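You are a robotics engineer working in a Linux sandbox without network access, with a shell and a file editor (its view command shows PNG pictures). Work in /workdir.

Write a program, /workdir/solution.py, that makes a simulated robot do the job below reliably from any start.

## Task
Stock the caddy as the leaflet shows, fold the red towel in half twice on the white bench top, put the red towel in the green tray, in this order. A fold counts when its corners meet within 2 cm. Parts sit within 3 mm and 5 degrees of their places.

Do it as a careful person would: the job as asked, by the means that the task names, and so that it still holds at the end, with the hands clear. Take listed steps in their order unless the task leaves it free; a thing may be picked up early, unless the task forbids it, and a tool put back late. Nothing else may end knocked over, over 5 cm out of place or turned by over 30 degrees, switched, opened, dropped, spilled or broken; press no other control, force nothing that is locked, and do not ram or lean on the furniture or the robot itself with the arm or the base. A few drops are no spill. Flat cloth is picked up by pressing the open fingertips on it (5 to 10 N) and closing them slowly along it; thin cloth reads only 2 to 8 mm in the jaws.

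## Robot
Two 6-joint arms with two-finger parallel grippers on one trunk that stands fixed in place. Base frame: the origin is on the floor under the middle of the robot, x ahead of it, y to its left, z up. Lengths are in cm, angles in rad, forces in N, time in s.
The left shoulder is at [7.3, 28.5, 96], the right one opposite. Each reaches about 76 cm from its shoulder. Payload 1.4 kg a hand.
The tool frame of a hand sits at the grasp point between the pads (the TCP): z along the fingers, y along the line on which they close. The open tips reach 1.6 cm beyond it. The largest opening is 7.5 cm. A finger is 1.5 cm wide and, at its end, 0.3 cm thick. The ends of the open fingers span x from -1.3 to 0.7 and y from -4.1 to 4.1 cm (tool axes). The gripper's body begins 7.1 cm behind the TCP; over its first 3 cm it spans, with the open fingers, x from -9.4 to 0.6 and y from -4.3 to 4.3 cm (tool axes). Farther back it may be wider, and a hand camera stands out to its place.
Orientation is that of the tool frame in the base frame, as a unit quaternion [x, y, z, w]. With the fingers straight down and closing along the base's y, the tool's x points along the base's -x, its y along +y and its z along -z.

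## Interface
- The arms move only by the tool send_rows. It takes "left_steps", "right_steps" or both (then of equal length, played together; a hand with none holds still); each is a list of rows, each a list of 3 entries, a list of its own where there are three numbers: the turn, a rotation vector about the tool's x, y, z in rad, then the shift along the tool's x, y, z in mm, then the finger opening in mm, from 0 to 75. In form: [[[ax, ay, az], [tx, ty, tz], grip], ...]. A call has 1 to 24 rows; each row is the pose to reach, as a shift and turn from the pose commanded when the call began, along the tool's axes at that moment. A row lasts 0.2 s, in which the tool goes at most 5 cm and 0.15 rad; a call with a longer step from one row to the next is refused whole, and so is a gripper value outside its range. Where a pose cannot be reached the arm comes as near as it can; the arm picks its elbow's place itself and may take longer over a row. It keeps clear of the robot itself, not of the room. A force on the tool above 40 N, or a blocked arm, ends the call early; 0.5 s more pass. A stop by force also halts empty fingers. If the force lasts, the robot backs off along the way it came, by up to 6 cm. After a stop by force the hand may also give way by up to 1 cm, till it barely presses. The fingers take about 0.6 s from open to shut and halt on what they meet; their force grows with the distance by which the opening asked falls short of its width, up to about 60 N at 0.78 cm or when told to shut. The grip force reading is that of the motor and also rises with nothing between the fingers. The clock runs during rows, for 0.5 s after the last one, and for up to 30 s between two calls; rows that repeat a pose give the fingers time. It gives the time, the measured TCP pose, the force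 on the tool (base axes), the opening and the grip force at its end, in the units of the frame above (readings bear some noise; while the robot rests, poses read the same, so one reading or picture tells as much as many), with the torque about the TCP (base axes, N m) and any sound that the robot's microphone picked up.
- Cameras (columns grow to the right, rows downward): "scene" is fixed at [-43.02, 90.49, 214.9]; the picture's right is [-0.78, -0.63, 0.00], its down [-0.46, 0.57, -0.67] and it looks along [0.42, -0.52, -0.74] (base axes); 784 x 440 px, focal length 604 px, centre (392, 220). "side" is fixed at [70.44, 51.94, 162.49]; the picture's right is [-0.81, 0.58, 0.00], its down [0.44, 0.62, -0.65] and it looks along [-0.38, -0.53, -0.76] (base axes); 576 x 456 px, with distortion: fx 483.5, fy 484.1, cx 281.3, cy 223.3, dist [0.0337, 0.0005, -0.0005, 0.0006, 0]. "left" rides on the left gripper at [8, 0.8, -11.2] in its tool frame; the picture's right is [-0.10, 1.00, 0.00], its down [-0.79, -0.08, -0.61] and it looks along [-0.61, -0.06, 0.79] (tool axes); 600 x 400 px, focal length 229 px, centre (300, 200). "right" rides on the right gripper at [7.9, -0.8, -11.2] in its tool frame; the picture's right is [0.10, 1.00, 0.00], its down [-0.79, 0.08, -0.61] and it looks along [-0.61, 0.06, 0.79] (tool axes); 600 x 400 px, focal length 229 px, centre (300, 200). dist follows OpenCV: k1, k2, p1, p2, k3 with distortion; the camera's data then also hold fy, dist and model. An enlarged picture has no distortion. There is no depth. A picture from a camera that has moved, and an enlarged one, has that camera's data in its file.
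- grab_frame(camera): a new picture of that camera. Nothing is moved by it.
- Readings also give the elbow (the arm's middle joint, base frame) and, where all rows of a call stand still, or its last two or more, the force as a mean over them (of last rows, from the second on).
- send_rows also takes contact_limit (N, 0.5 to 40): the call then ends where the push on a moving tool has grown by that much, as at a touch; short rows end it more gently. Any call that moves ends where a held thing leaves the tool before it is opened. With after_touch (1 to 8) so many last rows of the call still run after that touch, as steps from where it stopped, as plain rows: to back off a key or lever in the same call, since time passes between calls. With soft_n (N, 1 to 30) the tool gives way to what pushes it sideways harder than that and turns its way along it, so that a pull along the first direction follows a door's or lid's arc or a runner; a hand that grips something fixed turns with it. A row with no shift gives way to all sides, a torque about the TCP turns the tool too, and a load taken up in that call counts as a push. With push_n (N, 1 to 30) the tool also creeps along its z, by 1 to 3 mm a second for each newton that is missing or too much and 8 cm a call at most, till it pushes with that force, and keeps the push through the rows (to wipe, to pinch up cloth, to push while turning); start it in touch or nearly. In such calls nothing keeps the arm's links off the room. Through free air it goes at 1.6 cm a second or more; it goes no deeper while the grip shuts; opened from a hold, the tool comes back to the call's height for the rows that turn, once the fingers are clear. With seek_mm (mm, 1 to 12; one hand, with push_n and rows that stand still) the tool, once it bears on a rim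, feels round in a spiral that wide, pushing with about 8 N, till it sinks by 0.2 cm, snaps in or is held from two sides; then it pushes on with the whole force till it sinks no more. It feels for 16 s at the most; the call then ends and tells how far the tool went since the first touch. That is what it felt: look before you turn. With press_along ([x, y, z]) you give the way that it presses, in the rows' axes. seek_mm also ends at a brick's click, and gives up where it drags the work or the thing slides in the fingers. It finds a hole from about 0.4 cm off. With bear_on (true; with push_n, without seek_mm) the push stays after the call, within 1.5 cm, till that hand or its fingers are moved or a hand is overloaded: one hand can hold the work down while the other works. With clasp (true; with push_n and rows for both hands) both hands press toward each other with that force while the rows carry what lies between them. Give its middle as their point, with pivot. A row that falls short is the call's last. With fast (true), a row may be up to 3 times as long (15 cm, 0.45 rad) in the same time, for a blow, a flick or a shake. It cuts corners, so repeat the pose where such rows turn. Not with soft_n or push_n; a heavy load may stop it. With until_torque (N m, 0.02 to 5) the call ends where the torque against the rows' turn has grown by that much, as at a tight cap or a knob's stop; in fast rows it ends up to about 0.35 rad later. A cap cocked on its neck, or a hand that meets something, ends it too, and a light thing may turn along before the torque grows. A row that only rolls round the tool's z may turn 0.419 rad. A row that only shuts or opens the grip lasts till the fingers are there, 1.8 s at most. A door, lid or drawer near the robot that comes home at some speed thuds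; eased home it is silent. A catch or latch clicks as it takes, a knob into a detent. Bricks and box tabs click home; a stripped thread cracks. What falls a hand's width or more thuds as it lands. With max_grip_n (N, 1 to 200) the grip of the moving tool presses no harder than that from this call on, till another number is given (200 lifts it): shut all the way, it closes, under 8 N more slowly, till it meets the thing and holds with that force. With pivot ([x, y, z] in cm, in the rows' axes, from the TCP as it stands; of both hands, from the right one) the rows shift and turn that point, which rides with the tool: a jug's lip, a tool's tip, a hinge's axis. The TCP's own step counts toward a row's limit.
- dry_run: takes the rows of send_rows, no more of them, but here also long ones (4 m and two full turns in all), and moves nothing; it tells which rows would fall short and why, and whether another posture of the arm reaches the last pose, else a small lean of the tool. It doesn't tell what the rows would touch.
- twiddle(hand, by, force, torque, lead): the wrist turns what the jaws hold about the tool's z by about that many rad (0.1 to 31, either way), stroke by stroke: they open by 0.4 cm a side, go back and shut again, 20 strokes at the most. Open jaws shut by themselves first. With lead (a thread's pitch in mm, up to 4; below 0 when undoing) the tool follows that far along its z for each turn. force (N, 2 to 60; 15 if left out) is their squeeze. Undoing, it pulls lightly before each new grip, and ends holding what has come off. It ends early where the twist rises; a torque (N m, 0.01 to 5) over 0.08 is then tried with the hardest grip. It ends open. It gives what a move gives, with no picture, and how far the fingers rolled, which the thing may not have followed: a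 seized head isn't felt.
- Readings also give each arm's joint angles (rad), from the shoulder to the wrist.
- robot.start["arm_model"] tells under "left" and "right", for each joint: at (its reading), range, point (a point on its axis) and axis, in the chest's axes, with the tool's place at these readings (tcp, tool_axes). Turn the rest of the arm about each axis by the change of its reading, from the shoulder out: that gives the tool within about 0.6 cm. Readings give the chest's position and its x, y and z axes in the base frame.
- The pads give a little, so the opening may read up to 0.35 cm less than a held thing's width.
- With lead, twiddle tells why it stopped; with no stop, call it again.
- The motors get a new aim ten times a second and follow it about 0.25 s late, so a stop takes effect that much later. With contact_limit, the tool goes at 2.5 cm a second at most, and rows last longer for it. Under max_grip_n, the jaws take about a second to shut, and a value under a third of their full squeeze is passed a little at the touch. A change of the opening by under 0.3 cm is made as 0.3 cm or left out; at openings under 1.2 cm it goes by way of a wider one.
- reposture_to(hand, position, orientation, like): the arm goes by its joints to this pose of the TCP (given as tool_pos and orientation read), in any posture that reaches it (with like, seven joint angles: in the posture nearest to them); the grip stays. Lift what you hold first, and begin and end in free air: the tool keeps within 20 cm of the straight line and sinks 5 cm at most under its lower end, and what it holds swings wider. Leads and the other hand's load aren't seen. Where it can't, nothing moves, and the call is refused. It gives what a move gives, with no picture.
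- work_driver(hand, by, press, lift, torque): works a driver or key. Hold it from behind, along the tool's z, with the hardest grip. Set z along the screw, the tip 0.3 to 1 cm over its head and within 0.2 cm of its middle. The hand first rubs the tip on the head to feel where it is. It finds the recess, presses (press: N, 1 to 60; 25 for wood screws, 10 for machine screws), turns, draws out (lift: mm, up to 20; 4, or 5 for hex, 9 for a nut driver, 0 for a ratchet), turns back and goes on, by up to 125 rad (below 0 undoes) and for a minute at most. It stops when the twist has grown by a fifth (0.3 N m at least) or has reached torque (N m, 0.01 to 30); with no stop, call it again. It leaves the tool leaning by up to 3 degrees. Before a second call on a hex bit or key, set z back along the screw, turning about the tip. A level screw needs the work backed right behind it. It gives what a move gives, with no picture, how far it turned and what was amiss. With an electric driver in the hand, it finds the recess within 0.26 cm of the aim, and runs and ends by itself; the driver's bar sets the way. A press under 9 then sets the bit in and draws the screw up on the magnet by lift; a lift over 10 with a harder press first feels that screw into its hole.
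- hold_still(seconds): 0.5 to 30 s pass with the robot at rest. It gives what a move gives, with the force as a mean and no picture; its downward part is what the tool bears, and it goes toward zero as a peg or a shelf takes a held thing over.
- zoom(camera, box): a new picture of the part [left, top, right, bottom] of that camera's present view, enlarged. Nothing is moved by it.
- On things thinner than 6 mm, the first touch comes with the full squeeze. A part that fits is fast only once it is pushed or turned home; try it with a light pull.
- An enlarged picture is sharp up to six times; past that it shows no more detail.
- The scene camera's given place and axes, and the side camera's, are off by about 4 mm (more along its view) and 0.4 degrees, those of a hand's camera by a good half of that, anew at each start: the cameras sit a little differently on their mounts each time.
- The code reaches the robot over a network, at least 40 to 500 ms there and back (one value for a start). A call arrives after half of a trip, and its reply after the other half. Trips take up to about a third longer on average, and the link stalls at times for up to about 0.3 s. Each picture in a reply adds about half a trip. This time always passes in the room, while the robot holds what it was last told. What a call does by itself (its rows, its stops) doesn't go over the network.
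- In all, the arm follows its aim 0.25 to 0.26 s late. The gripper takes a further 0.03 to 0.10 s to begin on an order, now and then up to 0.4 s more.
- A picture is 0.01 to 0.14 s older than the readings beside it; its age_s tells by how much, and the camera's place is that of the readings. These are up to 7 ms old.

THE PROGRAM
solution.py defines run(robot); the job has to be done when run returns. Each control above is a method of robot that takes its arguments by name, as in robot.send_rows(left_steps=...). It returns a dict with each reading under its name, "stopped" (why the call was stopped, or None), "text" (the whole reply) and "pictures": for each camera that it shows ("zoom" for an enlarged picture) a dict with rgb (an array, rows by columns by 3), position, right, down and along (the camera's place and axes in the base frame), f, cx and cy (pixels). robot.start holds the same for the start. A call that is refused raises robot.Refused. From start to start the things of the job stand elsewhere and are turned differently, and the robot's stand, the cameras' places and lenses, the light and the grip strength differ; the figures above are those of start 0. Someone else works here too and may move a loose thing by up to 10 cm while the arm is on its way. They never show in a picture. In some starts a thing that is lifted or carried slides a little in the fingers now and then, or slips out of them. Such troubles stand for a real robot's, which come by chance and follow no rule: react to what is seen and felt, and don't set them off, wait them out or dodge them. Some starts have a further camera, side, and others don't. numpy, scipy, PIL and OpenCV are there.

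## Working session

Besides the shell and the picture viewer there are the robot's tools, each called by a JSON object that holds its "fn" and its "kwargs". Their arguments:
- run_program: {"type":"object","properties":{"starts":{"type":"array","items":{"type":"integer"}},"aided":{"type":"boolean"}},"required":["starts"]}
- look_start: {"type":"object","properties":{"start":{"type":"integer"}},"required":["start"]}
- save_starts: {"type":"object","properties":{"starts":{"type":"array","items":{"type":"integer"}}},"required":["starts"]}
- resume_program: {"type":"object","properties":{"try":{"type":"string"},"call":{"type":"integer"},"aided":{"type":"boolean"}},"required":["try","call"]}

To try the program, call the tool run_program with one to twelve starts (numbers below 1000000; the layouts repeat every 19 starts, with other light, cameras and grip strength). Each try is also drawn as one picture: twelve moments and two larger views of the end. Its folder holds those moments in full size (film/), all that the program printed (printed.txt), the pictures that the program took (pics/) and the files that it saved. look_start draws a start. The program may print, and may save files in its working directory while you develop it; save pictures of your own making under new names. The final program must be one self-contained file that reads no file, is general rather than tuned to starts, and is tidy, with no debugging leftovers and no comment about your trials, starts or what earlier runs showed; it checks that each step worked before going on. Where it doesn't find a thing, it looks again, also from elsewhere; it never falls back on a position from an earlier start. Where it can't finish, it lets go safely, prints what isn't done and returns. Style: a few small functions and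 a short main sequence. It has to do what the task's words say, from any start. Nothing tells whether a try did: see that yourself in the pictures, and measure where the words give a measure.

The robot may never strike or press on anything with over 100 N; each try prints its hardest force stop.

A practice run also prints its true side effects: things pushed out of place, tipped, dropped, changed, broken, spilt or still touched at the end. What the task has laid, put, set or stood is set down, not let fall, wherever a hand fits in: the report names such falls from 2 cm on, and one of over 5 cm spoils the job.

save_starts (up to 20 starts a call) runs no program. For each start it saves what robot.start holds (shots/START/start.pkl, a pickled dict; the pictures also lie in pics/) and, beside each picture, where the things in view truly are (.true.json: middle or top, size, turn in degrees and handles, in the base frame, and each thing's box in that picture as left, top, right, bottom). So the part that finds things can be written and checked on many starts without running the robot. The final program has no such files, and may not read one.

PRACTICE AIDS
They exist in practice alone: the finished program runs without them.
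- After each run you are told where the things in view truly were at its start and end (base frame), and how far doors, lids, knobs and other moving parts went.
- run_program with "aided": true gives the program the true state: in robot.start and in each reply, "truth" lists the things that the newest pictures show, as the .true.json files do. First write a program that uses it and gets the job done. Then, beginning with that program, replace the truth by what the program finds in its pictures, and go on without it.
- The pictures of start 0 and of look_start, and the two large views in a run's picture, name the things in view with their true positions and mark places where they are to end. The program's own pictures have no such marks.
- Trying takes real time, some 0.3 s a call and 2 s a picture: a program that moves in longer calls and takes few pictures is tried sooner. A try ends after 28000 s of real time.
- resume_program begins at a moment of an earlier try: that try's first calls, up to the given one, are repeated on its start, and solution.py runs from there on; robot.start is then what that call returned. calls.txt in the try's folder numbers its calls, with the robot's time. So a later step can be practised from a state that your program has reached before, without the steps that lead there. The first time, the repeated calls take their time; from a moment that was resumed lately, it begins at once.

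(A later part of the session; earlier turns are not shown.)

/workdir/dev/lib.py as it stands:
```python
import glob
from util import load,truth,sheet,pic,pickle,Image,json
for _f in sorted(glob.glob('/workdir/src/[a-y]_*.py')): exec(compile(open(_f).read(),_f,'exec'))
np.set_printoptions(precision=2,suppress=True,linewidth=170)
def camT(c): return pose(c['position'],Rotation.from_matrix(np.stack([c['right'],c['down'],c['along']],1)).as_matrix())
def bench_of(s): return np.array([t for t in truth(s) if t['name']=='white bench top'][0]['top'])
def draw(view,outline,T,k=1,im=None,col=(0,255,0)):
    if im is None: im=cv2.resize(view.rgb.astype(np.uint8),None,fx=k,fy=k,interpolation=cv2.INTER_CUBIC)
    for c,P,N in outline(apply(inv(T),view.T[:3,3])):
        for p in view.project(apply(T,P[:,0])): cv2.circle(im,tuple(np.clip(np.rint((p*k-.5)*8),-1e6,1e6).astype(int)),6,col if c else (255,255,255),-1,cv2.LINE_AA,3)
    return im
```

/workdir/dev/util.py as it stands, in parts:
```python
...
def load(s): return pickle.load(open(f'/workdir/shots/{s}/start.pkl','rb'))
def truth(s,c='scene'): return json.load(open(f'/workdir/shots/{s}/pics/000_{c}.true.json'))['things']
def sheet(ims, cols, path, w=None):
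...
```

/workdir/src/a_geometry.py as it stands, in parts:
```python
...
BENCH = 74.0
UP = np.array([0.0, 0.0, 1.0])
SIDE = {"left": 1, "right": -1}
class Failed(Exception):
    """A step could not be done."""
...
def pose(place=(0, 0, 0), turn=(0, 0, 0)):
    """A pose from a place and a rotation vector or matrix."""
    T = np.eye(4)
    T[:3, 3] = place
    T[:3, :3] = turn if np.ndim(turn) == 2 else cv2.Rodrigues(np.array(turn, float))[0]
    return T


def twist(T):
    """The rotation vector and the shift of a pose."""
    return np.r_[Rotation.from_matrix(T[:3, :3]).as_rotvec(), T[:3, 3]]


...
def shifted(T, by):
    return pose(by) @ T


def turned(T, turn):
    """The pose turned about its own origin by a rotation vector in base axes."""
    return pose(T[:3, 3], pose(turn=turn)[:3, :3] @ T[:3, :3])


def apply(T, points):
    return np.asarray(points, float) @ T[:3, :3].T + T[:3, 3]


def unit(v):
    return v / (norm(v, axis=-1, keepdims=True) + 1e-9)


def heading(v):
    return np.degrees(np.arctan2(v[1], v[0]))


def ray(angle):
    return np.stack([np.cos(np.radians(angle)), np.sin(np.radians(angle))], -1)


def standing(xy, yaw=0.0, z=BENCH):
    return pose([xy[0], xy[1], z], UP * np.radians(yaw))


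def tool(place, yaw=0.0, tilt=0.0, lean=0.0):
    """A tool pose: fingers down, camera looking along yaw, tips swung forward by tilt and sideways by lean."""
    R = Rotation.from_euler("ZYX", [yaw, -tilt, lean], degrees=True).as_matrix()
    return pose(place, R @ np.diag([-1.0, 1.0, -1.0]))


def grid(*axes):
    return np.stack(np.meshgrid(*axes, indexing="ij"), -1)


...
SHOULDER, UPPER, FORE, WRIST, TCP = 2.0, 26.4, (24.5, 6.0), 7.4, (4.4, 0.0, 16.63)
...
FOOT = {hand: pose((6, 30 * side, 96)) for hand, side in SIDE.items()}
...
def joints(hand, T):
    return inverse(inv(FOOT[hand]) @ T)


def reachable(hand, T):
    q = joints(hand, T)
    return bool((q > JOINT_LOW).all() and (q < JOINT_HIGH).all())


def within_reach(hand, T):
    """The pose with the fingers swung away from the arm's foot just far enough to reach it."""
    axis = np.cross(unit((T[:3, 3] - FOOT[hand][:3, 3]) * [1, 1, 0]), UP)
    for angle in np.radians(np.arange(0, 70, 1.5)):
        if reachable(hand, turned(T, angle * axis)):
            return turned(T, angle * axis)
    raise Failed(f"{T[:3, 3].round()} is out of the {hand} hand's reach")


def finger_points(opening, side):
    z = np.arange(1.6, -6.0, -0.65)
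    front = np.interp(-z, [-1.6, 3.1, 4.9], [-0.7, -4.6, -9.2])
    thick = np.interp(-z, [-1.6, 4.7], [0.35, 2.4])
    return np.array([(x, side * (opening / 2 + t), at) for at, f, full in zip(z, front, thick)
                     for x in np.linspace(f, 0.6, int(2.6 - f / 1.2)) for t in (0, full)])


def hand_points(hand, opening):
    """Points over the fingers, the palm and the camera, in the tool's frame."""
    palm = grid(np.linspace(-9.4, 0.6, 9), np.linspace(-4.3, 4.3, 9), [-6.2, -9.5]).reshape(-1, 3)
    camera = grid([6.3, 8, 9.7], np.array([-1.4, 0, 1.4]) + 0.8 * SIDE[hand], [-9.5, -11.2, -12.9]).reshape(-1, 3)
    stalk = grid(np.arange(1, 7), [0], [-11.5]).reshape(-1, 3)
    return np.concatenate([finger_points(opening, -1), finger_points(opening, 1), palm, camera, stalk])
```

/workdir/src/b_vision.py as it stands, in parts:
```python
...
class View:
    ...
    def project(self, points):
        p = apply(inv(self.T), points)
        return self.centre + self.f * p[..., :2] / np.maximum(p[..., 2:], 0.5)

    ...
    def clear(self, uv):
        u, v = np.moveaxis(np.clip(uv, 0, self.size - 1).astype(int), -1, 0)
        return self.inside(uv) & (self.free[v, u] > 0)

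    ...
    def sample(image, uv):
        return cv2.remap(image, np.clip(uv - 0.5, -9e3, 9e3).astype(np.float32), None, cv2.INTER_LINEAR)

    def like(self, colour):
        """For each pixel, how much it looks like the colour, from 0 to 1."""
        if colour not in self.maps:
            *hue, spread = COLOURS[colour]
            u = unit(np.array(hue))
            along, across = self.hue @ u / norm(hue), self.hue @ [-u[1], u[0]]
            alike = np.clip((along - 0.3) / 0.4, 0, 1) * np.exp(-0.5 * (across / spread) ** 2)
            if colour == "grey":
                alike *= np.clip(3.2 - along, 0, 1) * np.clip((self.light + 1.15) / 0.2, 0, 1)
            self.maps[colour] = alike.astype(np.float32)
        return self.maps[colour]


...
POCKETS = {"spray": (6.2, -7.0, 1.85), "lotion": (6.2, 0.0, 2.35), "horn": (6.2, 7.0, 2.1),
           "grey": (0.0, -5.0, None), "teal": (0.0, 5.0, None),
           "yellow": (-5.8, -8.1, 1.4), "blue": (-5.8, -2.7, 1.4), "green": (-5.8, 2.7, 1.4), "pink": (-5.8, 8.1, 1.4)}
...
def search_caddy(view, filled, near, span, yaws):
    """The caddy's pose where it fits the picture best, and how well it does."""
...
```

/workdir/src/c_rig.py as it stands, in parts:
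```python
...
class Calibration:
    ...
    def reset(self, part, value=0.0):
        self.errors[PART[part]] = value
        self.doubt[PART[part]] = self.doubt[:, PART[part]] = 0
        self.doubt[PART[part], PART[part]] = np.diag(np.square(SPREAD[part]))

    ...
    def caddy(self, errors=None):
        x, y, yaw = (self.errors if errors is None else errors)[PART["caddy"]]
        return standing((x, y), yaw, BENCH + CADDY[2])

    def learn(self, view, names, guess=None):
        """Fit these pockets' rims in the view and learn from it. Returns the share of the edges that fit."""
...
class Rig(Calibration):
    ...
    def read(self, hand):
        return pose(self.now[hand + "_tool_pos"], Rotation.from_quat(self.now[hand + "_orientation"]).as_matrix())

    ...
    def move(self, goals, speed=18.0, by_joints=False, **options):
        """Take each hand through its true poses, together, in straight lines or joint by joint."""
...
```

View /workdir/v/a.png

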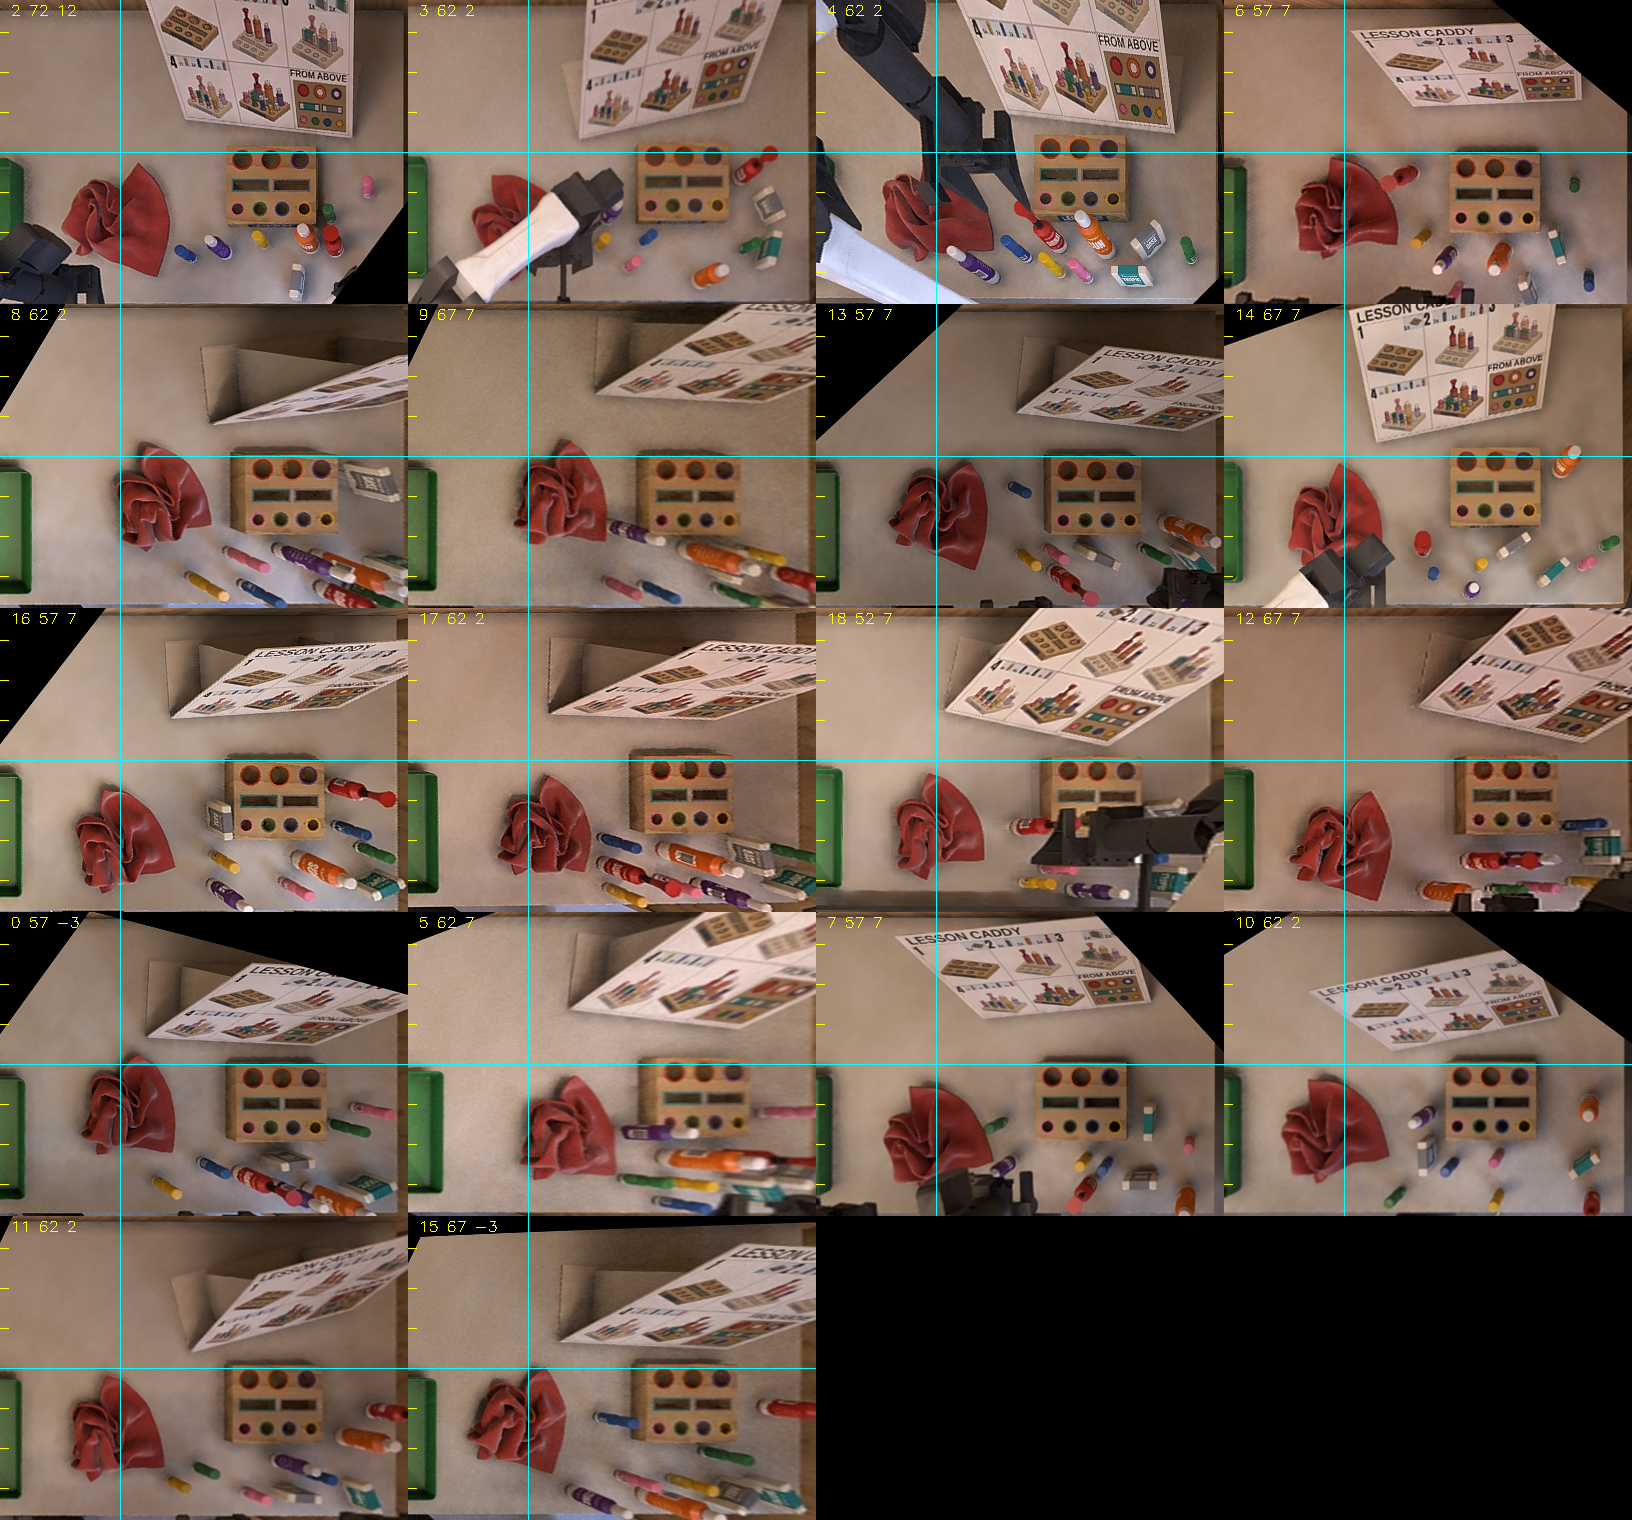

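```bash
cd /workdir; ls runs/002_start4 runs/002_start4/pics; cat dev/prof.py; cd dev; python3 prof.py
```

```text
runs/002_start4:
calls.txt
film
film.png
pics
printed.txt
solution.py
z0.png
z1.png
z2.png
z3.png
z4.png
z5.png
z6.png
z7.png

runs/002_start4/pics:
000_left.json
000_left.png
000_right.json
000_right.png
000_scene.json
000_scene.png
000_side.json
000_side.png
001_zoom.json
001_zoom.png
002_zoom.json
002_zoom.png
003_zoom.json
003_zoom.png
004_zoom.json
004_zoom.png
005_zoom.json
005_zoom.png
006_zoom.json
006_zoom.png
007_zoom.json
007_zoom.png
008_zoom.json
008_zoom.png
011_right.json
011_right.png
012_zoom.json
012_zoom.png
from fit0 import *
c=pic('../runs/002_start4/pics/007_zoom')
C=np.array([53.1,-35.5,77])
# shift the picture so that the caddy fits
ch=chroma(c['rgb']);L={n:cv2.GaussianBlur(np.exp(-((ch-chroma(COL[n]))**2).sum(-1)/.09).astype(np.float32),(0,0),1) for n in POCK}
G=np.stack(np.meshgrid(np.arange(-20,20,.5),np.arange(-20,20,.5)),-1).reshape(-1,1,2)
s=sum(sample(L[n],proj(c,rim(n,.2)[0]+C)+G).mean(1) for n in POCK);g=G[s.argmax(),0];print(g);c['cx']+=g[0];c['cy']+=g[1]
PR={'horn':[(0,1.85),(.2,2),(7.0,2),(7.6,1.2),(7.7,.8),(9.3,.8),(11.2,1.0),(12.5,1.7)],
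'lotion':[(0,2.1),(.2,2.25),(8.6,2.25),(9.8,1.2),(11.8,1.2),(12,1.0)],
'spray':[(0,1.6),(.2,1.75),(7.8,1.75),(8.8,1.1),(10.7,1.1),(10.9,.9)],
'blue':[(0,1.15),(.2,1.3),(3.9,1.3),(4.3,1.1),(4.7,1.3),(6.8,1.3),(7.1,1.0)]}
P={'horn':(37.5,-29),'lotion':(36.4,-40.8),'spray':(29.6,-12.5),'blue':(34.5,-21)}
ims=[]
for n in PR:
    k=5;u=proj(c,[*P[n],80]);x0,y0=int(u[0]-40),int(u[1]-90)
    im=cv2.resize(c['rgb'][max(0,y0):y0+170,x0:x0+80],None,fx=k,fy=k,interpolation=cv2.INTER_CUBIC);y0=max(0,y0)
    a=np.linspace(0,2*np.pi,40)
    for z,r in PR[n]:
        q=(proj(c,np.stack([P[n][0]+r*np.cos(a),P[n][1]+r*np.sin(a),74+z+0*a],1))-[x0,y0])*k
        for p in q: cv2.circle(im,tuple(p.astype(int)),1,(0,255,0),-1)
    ims.append(im)
sheet(ims,4,'../v/a.png')
[ 2.  -1.5]
```

```bash
cd /workdir; sed -i 's/z = np.arange(1.6, -6.0, -0.65)/z = np.arange(1.6, -6.3, -0.65)/; s/thick = np.interp(-z, \[-1.6, 4.7\], \[0.35, 2.4\])/thick = np.interp(-z, [-1.6, 6.2], [0.35, 2.9])/' src/a_geometry.py
cat > src/d_items.py <<'E'


# ---------------------------------------------------------------- the things to stock

# Round things as stacks of (radius, bottom, top, coloured), and the height at which each is gripped.
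ZINC = [(1.3, 0.0, 7.1, True)]
STACKS = {"spray": [(1.75, 0.0, 7.9, True), (1.05, 8.8, 10.9, False)],
          "lotion": [(2.25, 0.0, 8.7, True), (1.2, 9.8, 12.0, False)],
          "horn": [(2.0, 0.0, 7.1, True), (1.7, 12.3, 12.5, True)],
          "yellow": ZINC, "blue": ZINC, "green": ZINC, "pink": ZINC}
WAX, WAX_BAND = (1.1, 4.1, 5.5), 2.25
GRIP_HEIGHT = {"spray": 6.6, "lotion": 7.7, "horn": 6.7, "grey": 5.3, "teal": 5.3,
               "yellow": 6.0, "blue": 6.0, "green": 6.0, "pink": 6.0}


def thickness(name):
    return 2 * (STACKS[name][0][0] if name in STACKS else WAX[0])


def height(name):
    return STACKS[name][-1][2] if name in STACKS else WAX[2]


def bounds(name, T, margin=0.0):
    """The corners of a box round a thing."""
    x, y = (thickness(name) / 2 + margin, (thickness(name) / 2 if name in STACKS else WAX[1]) + margin)
    return apply(T, grid([-x, x], [-y, y], [-margin, height(name) + margin]).reshape(-1, 3))


def gap(points, T, half, radius, top):
    """How far points are from an upright box with rounded edges."""
    p = apply(inv(T), points)
    flat = abs(p[..., :2]) - half
    both = np.stack([norm(np.maximum(flat, 0), axis=-1) + np.minimum(flat.max(-1), 0) - radius, p[..., 2] - top], -1)
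    return norm(np.maximum(both, 0), axis=-1) + np.minimum(both.max(-1), 0)


def solids(name, T):
    if name in STACKS:
        return [(T, (0, 0), radius, min(top + 0.5, height(name))) for radius, _, top, _ in STACKS[name]]
    return [(T, WAX[:2], 0, WAX[2])]


def round_evidence(view, name, feet):
    """How much a round thing seems to stand at each place, and how much of it is in sight there."""
    radius, _, top, _ = STACKS[name][0]
    toward = unit((view.T[:3, 3] - feet) * [1, 1, 0])
    aside = np.cross(UP, toward)

    def look(spots):
        uv = view.project(np.stack([feet + a * toward + b * aside + z * UP for a, b, z in spots], 1))
        return view.sample(view.like(name), uv).mean(1), view.clear(uv).mean(1)

    levels = np.linspace(1.5, top - 0.5, 5)
    inner, seen = look([(a * radius, b * radius, z) for a, b in ((0.9, 0), (0.6, 0.65), (0.6, -0.65)) for z in levels])
    flanks, _ = look([(0, b * (radius + 0.8), z) for b in (-1, 1) for z in levels])
    ends, _ = look([(radius + 0.8, 0, -0.5), (-STACKS[name][-1][0] - 0.5, 0, height(name) + 0.8)])
    return inner - 0.8 * flanks - 0.3 * ends, seen


def wax_evidence(view, name, feet, yaw):
    """The same for a wax block: a coloured band between two pale ends."""
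    R = standing((0, 0), yaw)[:3, :3]
    face = np.sign((view.T[:3, 3] - feet) @ R[:, 0])[:, None] * R[:, 0]

    def look(image, ys):
        spots = [feet + face * x + y * R[:, 1] + z * UP for y in ys for x, z in ((-0.5, 5.5), (0.5, 5.5), (1.1, 4.7))]
        uv = view.project(np.stack(spots, 1))
        return view.sample(image, uv).mean(1), view.clear(uv).mean(1)

    band, seen = look(view.like(name), (-1.6, 0, 1.6))
    dark, _ = look(view.light, (-1.6, 0, 1.6))
    pale = np.minimum(*[look(view.like("pale"), (s * 2.9, s * 3.5))[0] for s in (-1, 1)])
    light = np.minimum(*[look(view.light, (s * 2.9, s * 3.5))[0] for s in (-1, 1)])
    return np.sqrt(band) * pale * np.clip((light - dark) / 0.45, 0, 1), seen


def search_item(views, name, places):
    """The pose among the places where the views show the thing best, and how well they do."""
    feet = np.c_[places, np.full(len(places), BENCH)]
    best = -1.0, None
    for yaw in [0] if name in STACKS else range(0, 180, 12):
        found = np.array([round_evidence(view, name, feet) if name in STACKS else wax_evidence(view, name, feet, yaw)
                          for view in views])
        weight = np.clip(found[:, 1] * 2.5 - 1.5, 0, 1)
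        score = (found[:, 0] * weight).sum(0) / (weight.sum(0) + 0.3)
        if score.max() > best[0]:
            best = float(score.max()), standing(places[score.argmax()], yaw)
    return best[::-1]
E
python3 - <<'E'
s=open('/workdir/src/b_vision.py').read()
s=s.replace('''        if colour not in self.maps:
            *hue''','''        if colour == "pale" and colour not in self.maps:
            self.maps[colour] = np.clip(2.2 - norm(self.hue, axis=2) / 0.2, 0, 1) * np.clip(self.light * 4 + 3, 0, 1)
        if colour not in self.maps:
            *hue''')
open('/workdir/src/b_vision.py','w').write(s)
E
cd dev; cat >> lib.py <<'E'
ORDER=['horn','lotion','spray','teal','grey','pink','green','blue','yellow']
def true_items(s):
    """true start places by colour name (union over the cameras' lists)"""
    best=max((truth(s,c) for c in ('scene','side','right','left')),key=lambda T:sum(t['name'].split()[-1] in('horn','bottle','can','block','stick') for t in T))
    T=[t for t in best if t['name'].split()[-1] in('horn','bottle','can','block','stick')]
    assert len(T)==9,s
    return {n:standing(t['centre'],t['yaw']+90) for n,t in zip(ORDER,T)}
def rd(r,h): return pose(r[h+'_tool_pos'],Rotation.from_quat(r[h+'_orientation']).as_matrix())
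class FakeRobot:
    def __init__(s,start): s.start=start
E
cat > t4.py <<'E'
from lib import *
import time
for s in (0,7,18):
    L=pickle.load(open(f'/workdir/runs/003_start{s}/log.pkl','rb'));C=bench_of(s)[:2]+[-8.5,-37.5]
    rig=Rig(FakeRobot(load(s)));first=True
    rig.view('right',L[0]['pic'])
    for e in [e for e in L if e['tag']=='zcad']:
        v=rig.view('right',e['pic']);T,sc=search_caddy(v,[],C,8,range(-9,10,3))
        if first: rig.reset('caddy',[*T[:2,3],heading(T[:,0])]);first=False
        rig.learn(v,list(POCKETS),T)
    off=rig.caddy()@inv(standing(C,0,77))
    V=[rig.view('right',e['pic']) for e in L if e['tag']=='cal'][:3]+[rig.view('right',load(s)['pictures']['right'])]
    P=grid(np.arange(17,C[0]+8,.5),np.arange(-70,10,.5)).reshape(-1,2);TT=true_items(s)
    for n in POCKETS:
        t=time.time();T,sc=search_item(V,n,P);d=twist(inv(off@TT[n])@T)
        print(s,n,f'{sc:.2f}',T[:2,3]-(off@TT[n])[:2,3],'' if n in STACKS else (np.degrees(d[2])+90)%180-90,round(time.time()-t,2))
    if s==0: sheet([v.rgb.astype(np.uint8) for v in V]+[(v.like('grey')*255).astype(np.uint8) for v in V],4,'../v/a.png',w=1800)
E
python3 t4.py
```

```text
0 spray 0.38 [0.87 0.54]  0.15
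0 lotion 0.45 [1.24 0.93]  0.15
0 horn 0.47 [0.19 0.47]  0.14
0 grey 0.43 [-0.23 -0.  ] -7.514955625769005 3.22
0 teal 0.62 [1.24 0.14] -0.5149556257690051 3.15
0 yellow 0.63 [-0.08  1.05]  0.14
0 blue 0.74 [-0.09 -0.01]  0.14
0 green 0.62 [ 0.59 -0.13]  0.14
0 pink 0.55 [ 0.54 -0.2 ]  0.14
7 spray 0.66 [-0.06  0.76]  0.12
7 lotion 0.15 [28.45 25.13]  0.11
7 horn 0.73 [ 0.67 -0.29]  0.11
7 grey 0.75 [0.05 0.1 ] -0.5083906421836701 2.81
7 teal 0.79 [0.03 0.07] 5.491609357816344 2.8
7 yellow 0.56 [0.17 0.05]  0.11
7 blue 0.74 [ 0.72 -0.74]  0.12
7 green 0.71 [ 0.16 -0.02]  0.12
7 pink 0.70 [ 0.25 -0.78]  0.11
18 spray 0.63 [0.06 0.78]  0.11
18 lotion 0.49 [0.67 0.84]  0.1
18 horn 0.66 [0.38 0.78]  0.1
18 grey 0.52 [-0.4   0.21] -3.6337678447735016 2.47
18 teal 0.26 [1.69 0.9 ] 79.36623215522644 2.43
18 yellow 0.61 [0.18 0.6 ]  0.1
18 blue 0.74 [ 0.55 -0.66]  0.1
18 green 0.72 [ 0.15 -1.4 ]  0.1
18 pink 0.61 [0.22 0.72]  0.1
```

```bash
cd /workdir; python3 - <<'E'
s=open('src/a_geometry.py').read()
s=s.replace('''def turned(T, turn):
    """The pose turned about its own origin by a rotation vector in base axes."""
    return pose(T[:3, 3], pose(turn=turn)[:3, :3] @ T[:3, :3])
''','''def turned(T, turn, pivot):
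    """The pose turned about a point by a rotation vector in base axes."""
    return pose(pivot, turn) @ shifted(T, np.negative(pivot))


def raised(T, z):
    return shifted(T, UP * (z - T[2, 3]))


def angle_between(A, B):
    return np.degrees(norm(twist(inv(A) @ B)[:3]))
''')
s=s.replace('''def within_reach(hand, T):
    """The pose with the fingers swung away from the arm's foot just far enough to reach it."""
    axis = np.cross(unit((T[:3, 3] - FOOT[hand][:3, 3]) * [1, 1, 0]), UP)
    for angle in np.radians(np.arange(0, 70, 1.5)):
        if reachable(hand, turned(T, angle * axis)):
            return turned(T, angle * axis)
''','''def within_reach(hand, T, most=70, pivot=None):
    """The pose with the fingers swung away from the arm's foot just far enough to reach it."""
    axis = np.cross(unit((T[:3, 3] - FOOT[hand][:3, 3]) * [1, 1, 0]), UP)
    for angle in np.radians(np.arange(0, most + 1, 1.5)):
        swung = turned(T, angle * axis, T[:3, 3] if pivot is None else pivot)
        if reachable(hand, swung):
            return swung
''')
open('src/a_geometry.py','w').write(s)
E
cat > src/e_survey.py <<'E'


# ---------------------------------------------------------------- looking about

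TRAVEL = 96.5


def bearing(hand, place):
    return heading(np.subtract(place[:2], FOOT[hand][:2, 3]))


def viewpoint(hand, target, yaw, tilt, z):
    """A tool pose at height z, tilted that much or more, whose camera has the target ahead of the fingers."""
    for tilt in range(tilt, 66, 4):
        T = tool((0, 0, z), yaw, tilt)
        eye = apply(T, (8, 0, -11.2))
        ahead = (eye[2] - target[2]) * np.tan(np.radians(tilt + 13))
        T = shifted(T, [*(target[:2] - ahead * ray(yaw) - eye[:2]), 0])
        if reachable(hand, T):
            return T
    raise Failed(f"the {hand} hand finds no place from which to see {np.round(target)}")


def travel(rig, goals, **options):
    """Rise clear of everything, then go to each hand's pose."""
    low = {hand: [within_reach(hand, raised(rig.at(hand), TRAVEL))] for hand in goals if rig.at(hand)[2, 3] < 92}
    stopped = low and rig.move(low, **options)
    return stopped or rig.move({hand: [T] for hand, T in goals.items()}, 22, by_joints=True, **options)


def parked(hand):
    return tool((24, 40 * SIDE[hand], 102), 25 * SIDE[hand], 15)


def caddy_bounds(rig):
    return apply(rig.caddy(), grid([-9.5, 9.5], [-11, 11], [0]).reshape(-1, 3))


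def find_caddy(rig, filled=()):
    """Search the bench for the caddy: with the cameras as they stand, then from other places."""
    for place in (None, (50, -35), (50, 0), (65, -45), (38, -30)):
        if place:
            target = np.array([*place, BENCH])
            travel(rig, {"left": parked("left"), "right": viewpoint("right", target, bearing("right", place), 15, 101)})
        for camera in [camera for camera in ("scene", "side", "right") if camera in rig.lenses]:
            view = rig.look(camera)
            for yaws in (range(-24, 25, 6), range(30, 331, 6)):
                T, score = search_caddy(view, filled, (52, -12), 42, yaws)
                if score > 0.45:
                    return rig.reset("caddy", [*T[:2, 3], heading(T[:, 0])])
    raise Failed("the caddy is not to be seen")


def learn_from_caddy(rig, camera):
    view = rig.look(camera, caddy_bounds(rig))
    yaw = heading(rig.caddy()[:, 0])
    guess, score = search_caddy(view, (), rig.caddy()[:2, 3], 6, yaw + np.arange(-9, 10, 1.5))
    return score > 0.3 and rig.learn(view, POCKETS, guess) > 0.3


def calibrate(rig):
    """Look at the caddy from several sides with each hand, to learn where the hands and cameras truly are."""
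    views = {"right": [(0, 22, 97), (50, 18, 95), (15, 40, 95), (-35, 25, 96), (85, 30, 97)],
             "left": [(0, 40, 100), (-28, 45, 97), (-15, 30, 103)]}
    for hand, other in (("right", "left"), ("left", "right")):
        for turn, tilt, z in views[hand]:
            centre = rig.caddy()[:3, 3]
            travel(rig, {hand: viewpoint(hand, centre, bearing(hand, centre) + turn, tilt, z), other: parked(other)})
            learn_from_caddy(rig, hand)
    travel(rig, {hand: parked(hand) for hand in SIDE})
    for camera in set(rig.lenses) - set(SIDE):
        learn_from_caddy(rig, camera)
E
cat > src/f_plan.py <<'E'


# ---------------------------------------------------------------- planning a grasp

PLATE = (pose((4, 0, 0)), (12, 45), 0, 86.0)


def pocket(rig, name):
    """The pose of a thing whose foot is level with its pocket's rim."""
    return rig.caddy() @ pose((*POCKETS[name][:2], 0))


def clearance(rig, T, opening, things):
    """How near the right hand comes to the things, the caddy, the robot's plate and the room behind and beside them."""
    points, caddy = apply(T, hand_points("right", opening)), rig.caddy()
    boxes = [solid for name, at in things.items() for solid in solids(name, at)] + [PLATE, (caddy, CADDY[:2], 0, 0)]
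    wrist = apply(T, np.negative(TCP))
    arm = np.r_[points, [wrist + [*(12 * ray(bearing("right", wrist))), 0] @ np.diag([T[2, 2] ** 2] * 3)]]
    behind = caddy[0, 3] + 12 + 0.5 * (arm[:, 2] - BENCH) - arm[:, 0]
    beside = arm[:, 1] - (caddy[1, 3] - 33)
    return min(behind.min(), beside.min(), *(gap(points, *box).min() for box in boxes))


def merit(rig, T, opening, things):
    """How good a tool pose is: clear of things first, with an easy wrist second."""
    q = joints("right", T)
    return min(clearance(rig, T, opening, things), 1.5) - 0.06 * q[5] ** 2 - 0.1 * (q[4] - np.pi / 2) ** 2


def best_pose(rig, name, at, hold, opening, things, rise=0.0):
    """The best tool pose for a thing that is at a pose and is held so; a round thing may be turned any way."""
    best = -np.inf, None
    for turn in range(0, 360, 10 if name in STACKS else 180):
        upright = at @ pose(turn=UP * np.radians(turn)) @ hold
        try:
            above = within_reach("right", shifted(upright, UP * rise), 0 if name in STACKS else 20, at[:3, 3])
            T = within_reach("right", shifted(above, -UP * rise), 0 if name in STACKS else 6, at[:3, 3])
        except Failed:
            continue
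        score = merit(rig, T, opening, things) - 0.05 * angle_between(T, upright)
        best = max(best, (score, T), key=lambda option: option[0])
    return best


def plan_grasp(rig, name, things):
    """The tool pose at which to take a thing so that it can also be put in its pocket."""
    others = {other: at for other, at in things.items() if other != name}
    seat = shifted(pocket(rig, name), -UP * 1.8)
    best = -np.inf, None
    for tilt in range(0, 57, 7):
        hold = tool((0, 0, GRIP_HEIGHT[name]), 90, tilt)
        take, T = best_pose(rig, name, things[name], hold, thickness(name) + 1.8, others, 3)
        put, _ = best_pose(rig, name, seat, hold, thickness(name) + 0.8, others, 3.5)
        score = min(take, put) + 0.3 * max(take, put) - 0.01 * abs(tilt - (21 if name in STACKS else 10))
        best = max(best, (score, T), key=lambda option: option[0])
    if best[0] < -0.6:
        raise Failed(f"the hand has no room to take the {name} thing")
    return best[1]
E
cd dev; cat > t5.py <<'E'
from lib import *
import time,sys
for s in eval(sys.argv[1]):
    rig=Rig(FakeRobot(load(s)));C=bench_of(s)[:2]+[-8.5,-37.5];rig.reset('caddy',[*C,0]);th=true_items(s);o=[]
    t=time.time()
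    for n in POCKETS:
        try: T=plan_grasp(rig,n,th)
        except Failed as e: o.append(n+' FAIL');th[n]=shifted(pocket(rig,n),-UP*2.5);continue
        hold=inv(th[n])@T;ot={k:v for k,v in th.items() if k!=n}
        tilt=np.degrees(np.arcsin(-T[2,0]));hold=tool((0,0,GRIP_HEIGHT[n]),90,round(tilt/7)*7)
        _,P=best_pose(rig,n,shifted(pocket(rig,n),-UP*1.8),hold,thickness(n)+.8,ot,3.5)
        yaw=lambda T:heading(T[:,1])-90
        o.append(f"{n[:3]} t{tilt:.0f} y{(yaw(T)+180)%360-180:.0f}/{(yaw(P)+180)%360-180:.0f} c{clearance(rig,T,thickness(n)+1.8,ot):.1f}/{clearance(rig,P,thickness(n)+.8,ot):.1f}"+(f" l{np.degrees(T[2,1]):.0f}/{np.degrees(P[2,1]):.0f}" if n not in STACKS else ''))
        th[n]=shifted(pocket(rig,n),-UP*2.5)
    print(s,*o,round(time.time()-t),sep='|')
    for hand,vs in {"right": [(0, 22, 97), (50, 18, 95), (15, 40, 95), (-35, 25, 96), (85, 30, 97)],"left": [(0, 40, 100), (-28, 45, 97), (-15, 30, 103)]}.items():
        for turn,tilt,z in vs:
            c=rig.caddy()[:3,3]
            try:
                T=viewpoint(hand,c,bearing(hand,c)+turn,tilt,z);P=apply(T,hand_points(hand,7.5))
                if P[:,1].min()<C[1]-28 or P[:,0].min()<12 or P[:,0].max()>C[0]+18: print('   view',hand,turn,P.min(0),P.max(0),C)
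            except Failed as e: print('   ',turn,e)
E
python3 t5.py "range(19)"
```

```text
0|spr t21 y-67/-20 c1.6/3.1|lot t21 y-60/-10 c1.8/1.6|hor t21 y-1/50 c1.5/1.7|gre t21 y-82/-90 c2.3/1.5 l0/0|tea t35 y-65/90 c4.8/0.7 l0/0|yel t21 y40/-30 c2.0/2.4|blu t21 y10/-60 c3.9/1.5|gre t21 y-31/-60 c1.8/1.5|pin t21 y-35/40 c4.2/1.5|5
    85 the right hand finds no place from which to see [ 48. -40.  77.]
1|spr t21 y19/0 c1.9/3.1|lot t14 y12/0 c2.1/1.6|hor t21 y-29/50 c3.2/1.7|gre t21 y-1/-90 c1.9/1.5 l0/0|tea t-0 y-34/-90 c2.8/0.6 l0/0|yel t21 y-2/-10 c2.4/2.5|blu t21 y46/40 c2.0/1.5|gre t21 y-52/40 c2.7/1.5|pin t21 y33/40 c3.7/1.5|5
    85 the right hand finds no place from which to see [ 48. -26.  77.]
2|spr t42 y25/0 c3.5/2.7|lot t42 y-72/0 c2.0/1.6|hor t56 y-12/-30 c3.9/1.4|gre t7 y-6/-90 c5.6/1.4 l0/10|tea t14 y-73/90 c1.7/1.3 l0/-10|yel t21 y12/0 c3.0/2.2|blu t21 y33/40 c9.5/1.5|gre t21 y-8/40 c1.5/1.5|pin t28 y-18/50 c3.0/1.7|4
    85 the right hand finds no place from which to see [ 63. -26.  77.]
3|spr t21 y21/-10 c3.2/2.1|lot t21 y-26/-10 c1.7/1.6|hor t21 y-18/50 c2.2/1.7|gre t21 y26/-90 c4.3/1.5 l0/0|tea t-0 y-13/-90 c0.4/0.6 l0/0|yel t21 y23/-20 c5.2/2.5|blu t21 y9/-60 c3.1/1.5|gre t21 y-32/40 c5.4/1.5|pin t21 y16/40 c4.2/1.5|5
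    85 the right hand finds no place from which to see [ 53. -36.  77.]
4|spr t21 y34/-10 c2.9/3.1|lot t21 y-15/-10 c4.1/1.6|hor t21 y-2/50 c3.0/1.7|gre t21 y-45/-90 c4.4/1.5 l0/0|tea t-0 y-90/-90 c4.6/0.6 l0/0|yel t21 y5/-20 c1.7/2.5|blu t21 y14/-60 c5.7/1.5|gre t35 y-93/-10 c1.5/1.5|pin t21 y-42/40 c2.3/1.5|5
    85 the right hand finds no place from which to see [ 53. -36.  77.]
5|spr t21 y19/-10 c3.2/3.1|lot t21 y5/0 c4.2/1.6|hor t21 y-14/50 c2.7/1.7|gre t21 y-41/-90 c3.2/1.5 l0/0|tea t-0 y36/-90 c7.7/0.6 l0/0|yel t21 y9/-10 c2.2/2.5|blu t21 y47/40 c2.5/1.5|gre t21 y26/40 c5.4/1.5|pin t21 y-28/40 c5.7/1.5|5
    85 the right hand finds no place from which to see [ 53. -30.  77.]
6|spr t21 y26/-10 c3.4/3.1|lot t21 y-8/0 c4.8/1.6|hor t21 y22/50 c5.4/1.7|gre t7 y22/-90 c1.5/1.2 l0/0|tea t-0 y18/-90 c2.8/0.6 l0/0|yel t21 y32/-10 c4.5/2.5|blu t21 y-56/40 c1.9/1.5|gre t21 y-21/40 c6.0/1.5|pin t21 y66/40 c2.7/1.5|5
    85 the right hand finds no place from which to see [ 48. -30.  77.]
7|spr t21 y34/-10 c5.9/3.1|lot t28 y-92/0 c1.5/1.7|hor t21 y48/50 c1.7/1.7|gre t21 y-90/-90 c4.8/1.5 l0/0|tea t-0 y-0/-90 c3.3/0.6 l0/0|yel t21 y38/-10 c1.6/2.5|blu t21 y-16/40 c3.9/1.5|gre t21 y28/40 c6.6/1.5|pin t35 y-84/50 c1.6/1.5|5
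    85 the right hand finds no place from which to see [ 48. -30.  77.]
8|spr t21 y-6/-10 c2.6/3.1|lot t21 y-24/-10 c2.0/1.6|hor t21 y-49/50 c2.0/1.7|gre t22 y20/-90 c4.8/1.5 l-1/0|tea t35 y-83/90 c2.2/0.7 l0/0|yel t21 y36/-20 c5.1/2.5|blu t21 y16/-60 c1.6/1.5|gre t21 y-49/40 c3.2/1.5|pin t21 y10/40 c4.2/1.5|5
    85 the right hand finds no place from which to see [ 53. -36.  77.]
9|spr t28 y25/-10 c4.2/3.1|lot t28 y-2/0 c2.3/1.7|hor t49 y-33/-40 c2.5/1.5|gre t14 y-87/-90 c3.9/1.7 l0/1|tea t35 y-12/-90 c2.4/1.3 l0/4|yel t21 y-23/-10 c3.2/2.5|blu t21 y15/40 c3.9/1.5|gre t21 y-23/40 c5.8/1.5|pin t21 y34/40 c8.9/1.5|5
    85 the right hand finds no place from which to see [ 58. -30.  77.]
10|spr t21 y12/-10 c2.4/3.1|lot t21 y-9/-10 c2.1/1.6|hor t21 y-92/50 c1.5/1.7|gre t14 y2/-90 c1.6/1.3 l0/0|tea t35 y-55/90 c4.0/0.7 l0/0|yel t21 y-28/-20 c1.5/2.5|blu t21 y4/-60 c4.9/1.5|gre t21 y33/40 c3.3/1.5|pin t21 y-13/40 c2.8/1.5|5
    85 the right hand finds no place from which to see [ 53. -36.  77.]
11|spr t21 y-15/-10 c2.9/3.1|lot t21 y-35/-10 c3.0/1.6|hor t35 y-86/-50 c2.0/1.6|gre t21 y-93/-90 c1.8/1.5 l0/0|tea t-0 y23/-90 c3.8/0.6 l0/0|yel t21 y32/-20 c2.5/2.5|blu t21 y-29/-60 c5.8/1.5|gre t21 y25/40 c6.8/1.5|pin t21 y5/40 c2.3/1.5|5
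    85 the right hand finds no place from which to see [ 53. -36.  77.]
12|spr t28 y-57/-10 c1.7/3.1|lot t28 y33/0 c5.5/1.7|hor t49 y10/-40 c3.0/1.5|gre t42 y-18/90 c-0.3/1.6 l0/-7|tea t35 y0/-90 c2.9/1.3 l0/4|yel t21 y-31/-10 c6.7/2.5|blu t21 y-23/40 c2.4/1.5|gre t21 y8/40 c2.7/1.5|pin t21 y-9/40 c6.6/1.5|5
    85 the right hand finds no place from which to see [ 58. -30.  77.]
13|spr t21 y-75/-10 c2.0/3.1|lot t21 y-28/0 c3.1/1.6|hor t21 y40/50 c2.5/1.7|gre t21 y68/-90 c2.7/1.5 l0/0|tea t35 y-138/90 c2.8/0.7 l0/0|yel t21 y34/-10 c1.5/2.5|blu t21 y19/40 c5.7/1.5|gre t21 y-30/40 c2.7/1.5|pin t21 y19/40 c2.7/1.5|5
    85 the right hand finds no place from which to see [ 48. -30.  77.]
14|spr t28 y16/-10 c2.4/3.1|lot t35 y-12/0 c3.2/1.6|hor t49 y24/-40 c3.0/1.5|gre t14 y-57/-90 c2.8/1.7 l0/1|tea t-0 y-47/90 c1.8/0.9 l0/-3|yel t21 y7/-10 c6.5/2.5|blu t21 y21/40 c8.0/1.5|gre t42 y-83/-10 c1.6/1.5|pin t21 y-31/40 c3.4/1.5|5
    85 the right hand finds no place from which to see [ 58. -30.  77.]
15|spr t35 y32/-20 c6.3/3.1|lot t35 y-4/-10 c2.5/1.8|hor t35 y-37/-50 c3.2/1.6|gre t14 y-36/-90 c4.1/1.6 l0/4|tea t28 y34/90 c2.7/1.6 l0/-4|yel t21 y-20/-20 c5.9/2.5|blu t21 y15/-60 c4.6/1.5|gre t21 y-22/40 c1.9/1.5|pin t21 y8/40 c7.4/1.5|5
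    85 the right hand finds no place from which to see [ 58. -40.  77.]
16|spr t21 y51/-10 c1.9/2.0|lot t21 y-21/0 c4.4/1.6|hor t21 y-20/50 c2.2/1.7|gre t14 y4/-90 c1.2/1.3 l0/0|tea t35 y-64/90 c3.0/0.7 l0/0|yel t21 y23/-10 c3.5/2.5|blu t21 y-26/40 c2.5/1.5|gre t21 y-41/40 c2.8/1.5|pin t21 y-60/40 c2.8/1.5|6
    85 the right hand finds no place from which to see [ 48. -30.  77.]
17|spr t21 y-34/-10 c2.1/3.1|lot t21 y-6/-10 c4.9/1.6|hor t21 y26/50 c2.9/1.7|gre t21 y10/-90 c3.7/1.5 l0/0|tea t35 y-56/90 c0.7/0.7 l0/0|yel t21 y29/-20 c1.8/2.5|blu t21 y22/-60 c5.1/1.5|gre t21 y-21/40 c2.1/1.5|pin t21 y-7/40 c2.3/1.5|5
    85 the right hand finds no place from which to see [ 53. -36.  77.]
18|spr t7 y-9/-10 c1.4/3.1|lot t21 y37/0 c2.3/1.6|hor t21 y26/50 c3.3/1.7|gre t21 y46/-90 c2.8/1.5 l0/0|tea t-0 y-13/-90 c2.5/0.6 l0/0|yel t7 y-37/-20 c1.6/2.3|blu t21 y-45/40 c1.6/1.5|gre t35 y-80/-10 c1.7/1.5|pin t21 y56/40 c1.7/1.5|5
    85 the right hand finds no place from which to see [ 43. -30.  77.]
```

```bash
cd /workdir/dev; cat > mock.py <<'E'
import sys,os,pickle,json,numpy as np
from scipy.spatial.transform import Rotation
from util import load,truth
G={};exec(compile(open('/workdir/solution.py').read(),'solution.py','exec'),G)
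pose,inv,SIDE=G['pose'],np.linalg.inv,G['SIDE']
class Mock:
    class Refused(Exception): pass
    def __init__(s,k):
        s.start=load(k);s.start['truth']=truth(k,'side')+truth(k);s.r={a:b for a,b in s.start.items() if a!='pictures'};s.t=0
        s.T={h:pose(s.r[h+'_tool_pos'],Rotation.from_quat(s.r[h+'_orientation']).as_matrix()) for h in SIDE}
        s.m={h:inv(s.T[h])@G['camera_pose'](s.start['pictures'][h]) for h in SIDE}
    def send_rows(s,**k):
        for h in SIDE:
            if h+'_steps' in k:
                R=k[h+'_steps'];assert 1<=len(R)<=24;p=s.T[h];A=p
                for rv,t,g in R:
                    T=A@pose(np.array(t)/10,rv);d=G['twist'](inv(p)@T);p=T
                    assert np.linalg.norm(d[:3])<=.15 and np.linalg.norm(d[3:])<=5 and 0<=g<=75,(d,g)
                    q=G['joints'](h,T)
                    if not((q>G['JOINT_LOW']-[0,.08,.2,.05,.1,.08]).all() and (q<G['JOINT_HIGH']+[0,.05,.2,.05,.1,.08]).all()): print('  !!limit',h,T[:3,3].round(1),q.round(2))
                s.T[h]=T;s.r[h+'_tool_pos']=T[:3,3].tolist();s.r[h+'_orientation']=Rotation.from_matrix(T[:3,:3]).as_quat().tolist();s.r[h+'_width']=g/10;n=len(R)
        s.t+=.5+.2*n;s.r.update(t=s.t,stopped=None,text='');return dict(s.r)
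    def pic(s,c):
        p=dict(s.start['pictures'][c])
        if c in SIDE: T=s.T[c]@s.m[c];p.update(position=T[:3,3],right=T[:3,0],down=T[:3,1],along=T[:3,2])
        return p
    def grab_frame(s,camera): return dict(pictures={camera:s.pic(camera)})
    def zoom(s,camera,box):
        h,w=s.start['pictures'][camera]['rgb'].shape[:2];assert 0<=box[0]<box[2]<=w and 0<=box[1]<box[3]<=h,box
        return dict(pictures={'zoom':s.pic(camera)})
os.makedirs('/tmp/mock',exist_ok=True);os.chdir('/tmp/mock')
for k in eval(sys.argv[1]):
    print('=====',k);G['run'](Mock(k));os.system('rm -f views.pkl')
E
python3 mock.py "[2,18,0,12]" 2>&1 | cut -c1-170 | grep -v "settle\|^ *$" | grep -i -A3 "limit\|error\|Traceback\|=====\|Failed\|room" | head -80
```

```text
Traceback (most recent call last):
  File "solution.py", line 915, in run
    rig.tag='find';find_caddy(rig);rig.tag='cal';calibrate(rig)
                                                 ~~~~~~~~~^^^^^
--
    raise Failed(f"the {hand} hand finds no place from which to see {np.round(target)}")
Failed: the right hand finds no place from which to see [ 62. -26.  77.]
===== 2
===== 18
[23 2 p12] layout 18 off [-0.35  0.25  0.  ] [0. 0. 0. 0. 0. 0. 0. 0. 0.] [0. 0. 0. 0. 0. 0. 0. 0. 0.]
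[36 2 p19] start w 7.5 7.5 [[21.8, 9.2, 74.3], [36.2, 14.2, 74.3], [48.0, 10.6, 76.9], [26.8, -5.0, 74.3]] 0.34 79.9
[45 2 p19]   pinch left 74.69 [74.69 74.69] [-0.    0.    0.69] 0.0
--
===== 0
[24 2 p12] layout 0 off [-0.42 -0.02  0.6 ] [0. 0. 0. 0. 0. 0. 0. 0. 0.] [0. 0. 0. 0. 0. 0. 0. 0. 0.]
[107 3 p18] spray gripped 0.0 0.1 (array([ 26.5 , -41.64,  73.95]), 83.0, 0) [ 26.5  -41.64  74.  ]
[113 3 p20]   hover true miss (array([-27.46,   5.81,  -3.75]), (83.0, 0)) F [-0.8, 0.0, -1.2]
--
Traceback (most recent call last):
  File "solution.py", line 915, in run
    rig.tag='find';find_caddy(rig);rig.tag='cal';calibrate(rig)
                                                 ~~~~~~~~~^^^^^
--
    raise Failed(f"the {hand} hand finds no place from which to see {np.round(target)}")
Failed: the right hand finds no place from which to see [ 57. -32.  77.]
===== 12
```

```bash
cd /workdir; python3 - <<'E'
import re
s=open('src/e_survey.py').read()
a=s.index('def viewpoint');b=s.index('def travel')
s=s[:a]+'''def viewpoint(hand, target, turn, tilt, z):
    """A tool pose at height z whose camera has the target ahead of the fingers, turned and tilted as near as can be."""
    for share in (1, 0.75, 0.5, 0.25, 0):
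        for more in range(tilt, tilt + 35 if share else 70, 4):
            yaw = bearing(hand, target) + share * turn
            T = tool((0, 0, z), yaw, more)
            eye = apply(T, (8, 0, -11.2))
            ahead = (eye[2] - target[2]) * np.tan(np.radians(more + 13))
            T = shifted(T, [*(target[:2] - ahead * ray(yaw) - eye[:2]), 0])
            if reachable(hand, T):
                return T
    raise Failed(f"the {hand} hand finds no place from which to see {np.round(target)}")


'''+s[b:]
s=s.replace('viewpoint("right", target, bearing("right", place), 15, 101)','viewpoint("right", target, 0, 15, 101)')
s=s.replace('viewpoint(hand, centre, bearing(hand, centre) + turn, tilt, z)','viewpoint(hand, centre, turn, tilt, z)')
open('src/e_survey.py','w').write(s)
s=open('dev/e3.py').read()
s=s.replace("bearing('right',t)+turn","turn").replace("bearing('left',m)","0")
open('dev/e3.py','w').write(s)
E
dev/build.sh dev/xlog.py dev/tab.py dev/e3.py; cd dev; python3 mock.py "[2,18,13,14,4,0,12,7,9,3]" 2>&1 | cut -c1-170 | grep -v "settle\|^ *$" | grep -i  "limit\|error\|Traceback\|=====\|Failed\|room\|line \| end\|pink" | head -80
```

```text
925 solution.py
===== 2
Traceback (most recent call last):
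  File "solution.py", line 922, in run
  File "solution.py", line 894, in x_towel
  File "solution.py", line 893, in over
  File "solution.py", line 845, in fingertips
  File "solution.py", line 137, in within_reach
    raise Failed(f"{T[:3, 3].round()} is out of the {hand} hand's reach")
Failed: [68. 23. 86.] is out of the right hand's reach
===== 18
[144 3 p56] end w 7.5 7.5 [[21.8, 9.2, 74.3], [36.2, 14.2, 74.3], [48.0, 10.6, 76.9], [26.8, -5.0, 74.3]] 0.34 79.9
===== 13
[141 2 p55] end w 7.5 7.5 [[34.7, 17.0, 74.3], [47.8, 11.4, 74.4], [55.5, -0.3, 77.5], [28.0, -2.7, 74.3]] 0.37 79.5
===== 14
[143 2 p55] end w 7.5 7.5 [[39.0, 17.2, 74.3], [53.4, 15.3, 74.3], [63.8, 7.8, 76.7], [38.5, -1.5, 74.3]] 0.34 79.6
===== 4
[143 2 p55] end w 7.5 7.5 [[34.1, 6.9, 74.3], [48.5, 7.6, 74.3], [60.0, 2.6, 76.8], [37.0, -12.4, 74.3]] 0.35 80.1
===== 0
[235 8 p58] pink gripped 0.0 0.1 (array([ 46.21, -61.53,  73.95]), 135.0, 0) [ 46.21 -61.53  74.  ]
===== 12
[166 7 p57] pink gripped 0.0 0.1 (array([ 35.05, -36.8 ,  73.95]), 61.0, 0) [ 35.05 -36.8   74.  ]
===== 7
[170 7 p57] pink gripped 0.0 0.0 (array([ 38.35, -56.81,  73.95]), 26.0, 0) [ 38.35 -56.81  74.  ]
===== 9
[231 7 p57] pink gripped 0.0 0.1 (array([ 35.6 , -12.25,  73.95]), 4.0, 0) [ 35.6  -12.25  74.  ]
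===== 3
[167 7 p57] pink gripped 0.0 0.1 (array([ 32.75, -23.14,  73.95]), 156.0, 0) [ 32.75 -23.14  74.  ]
```

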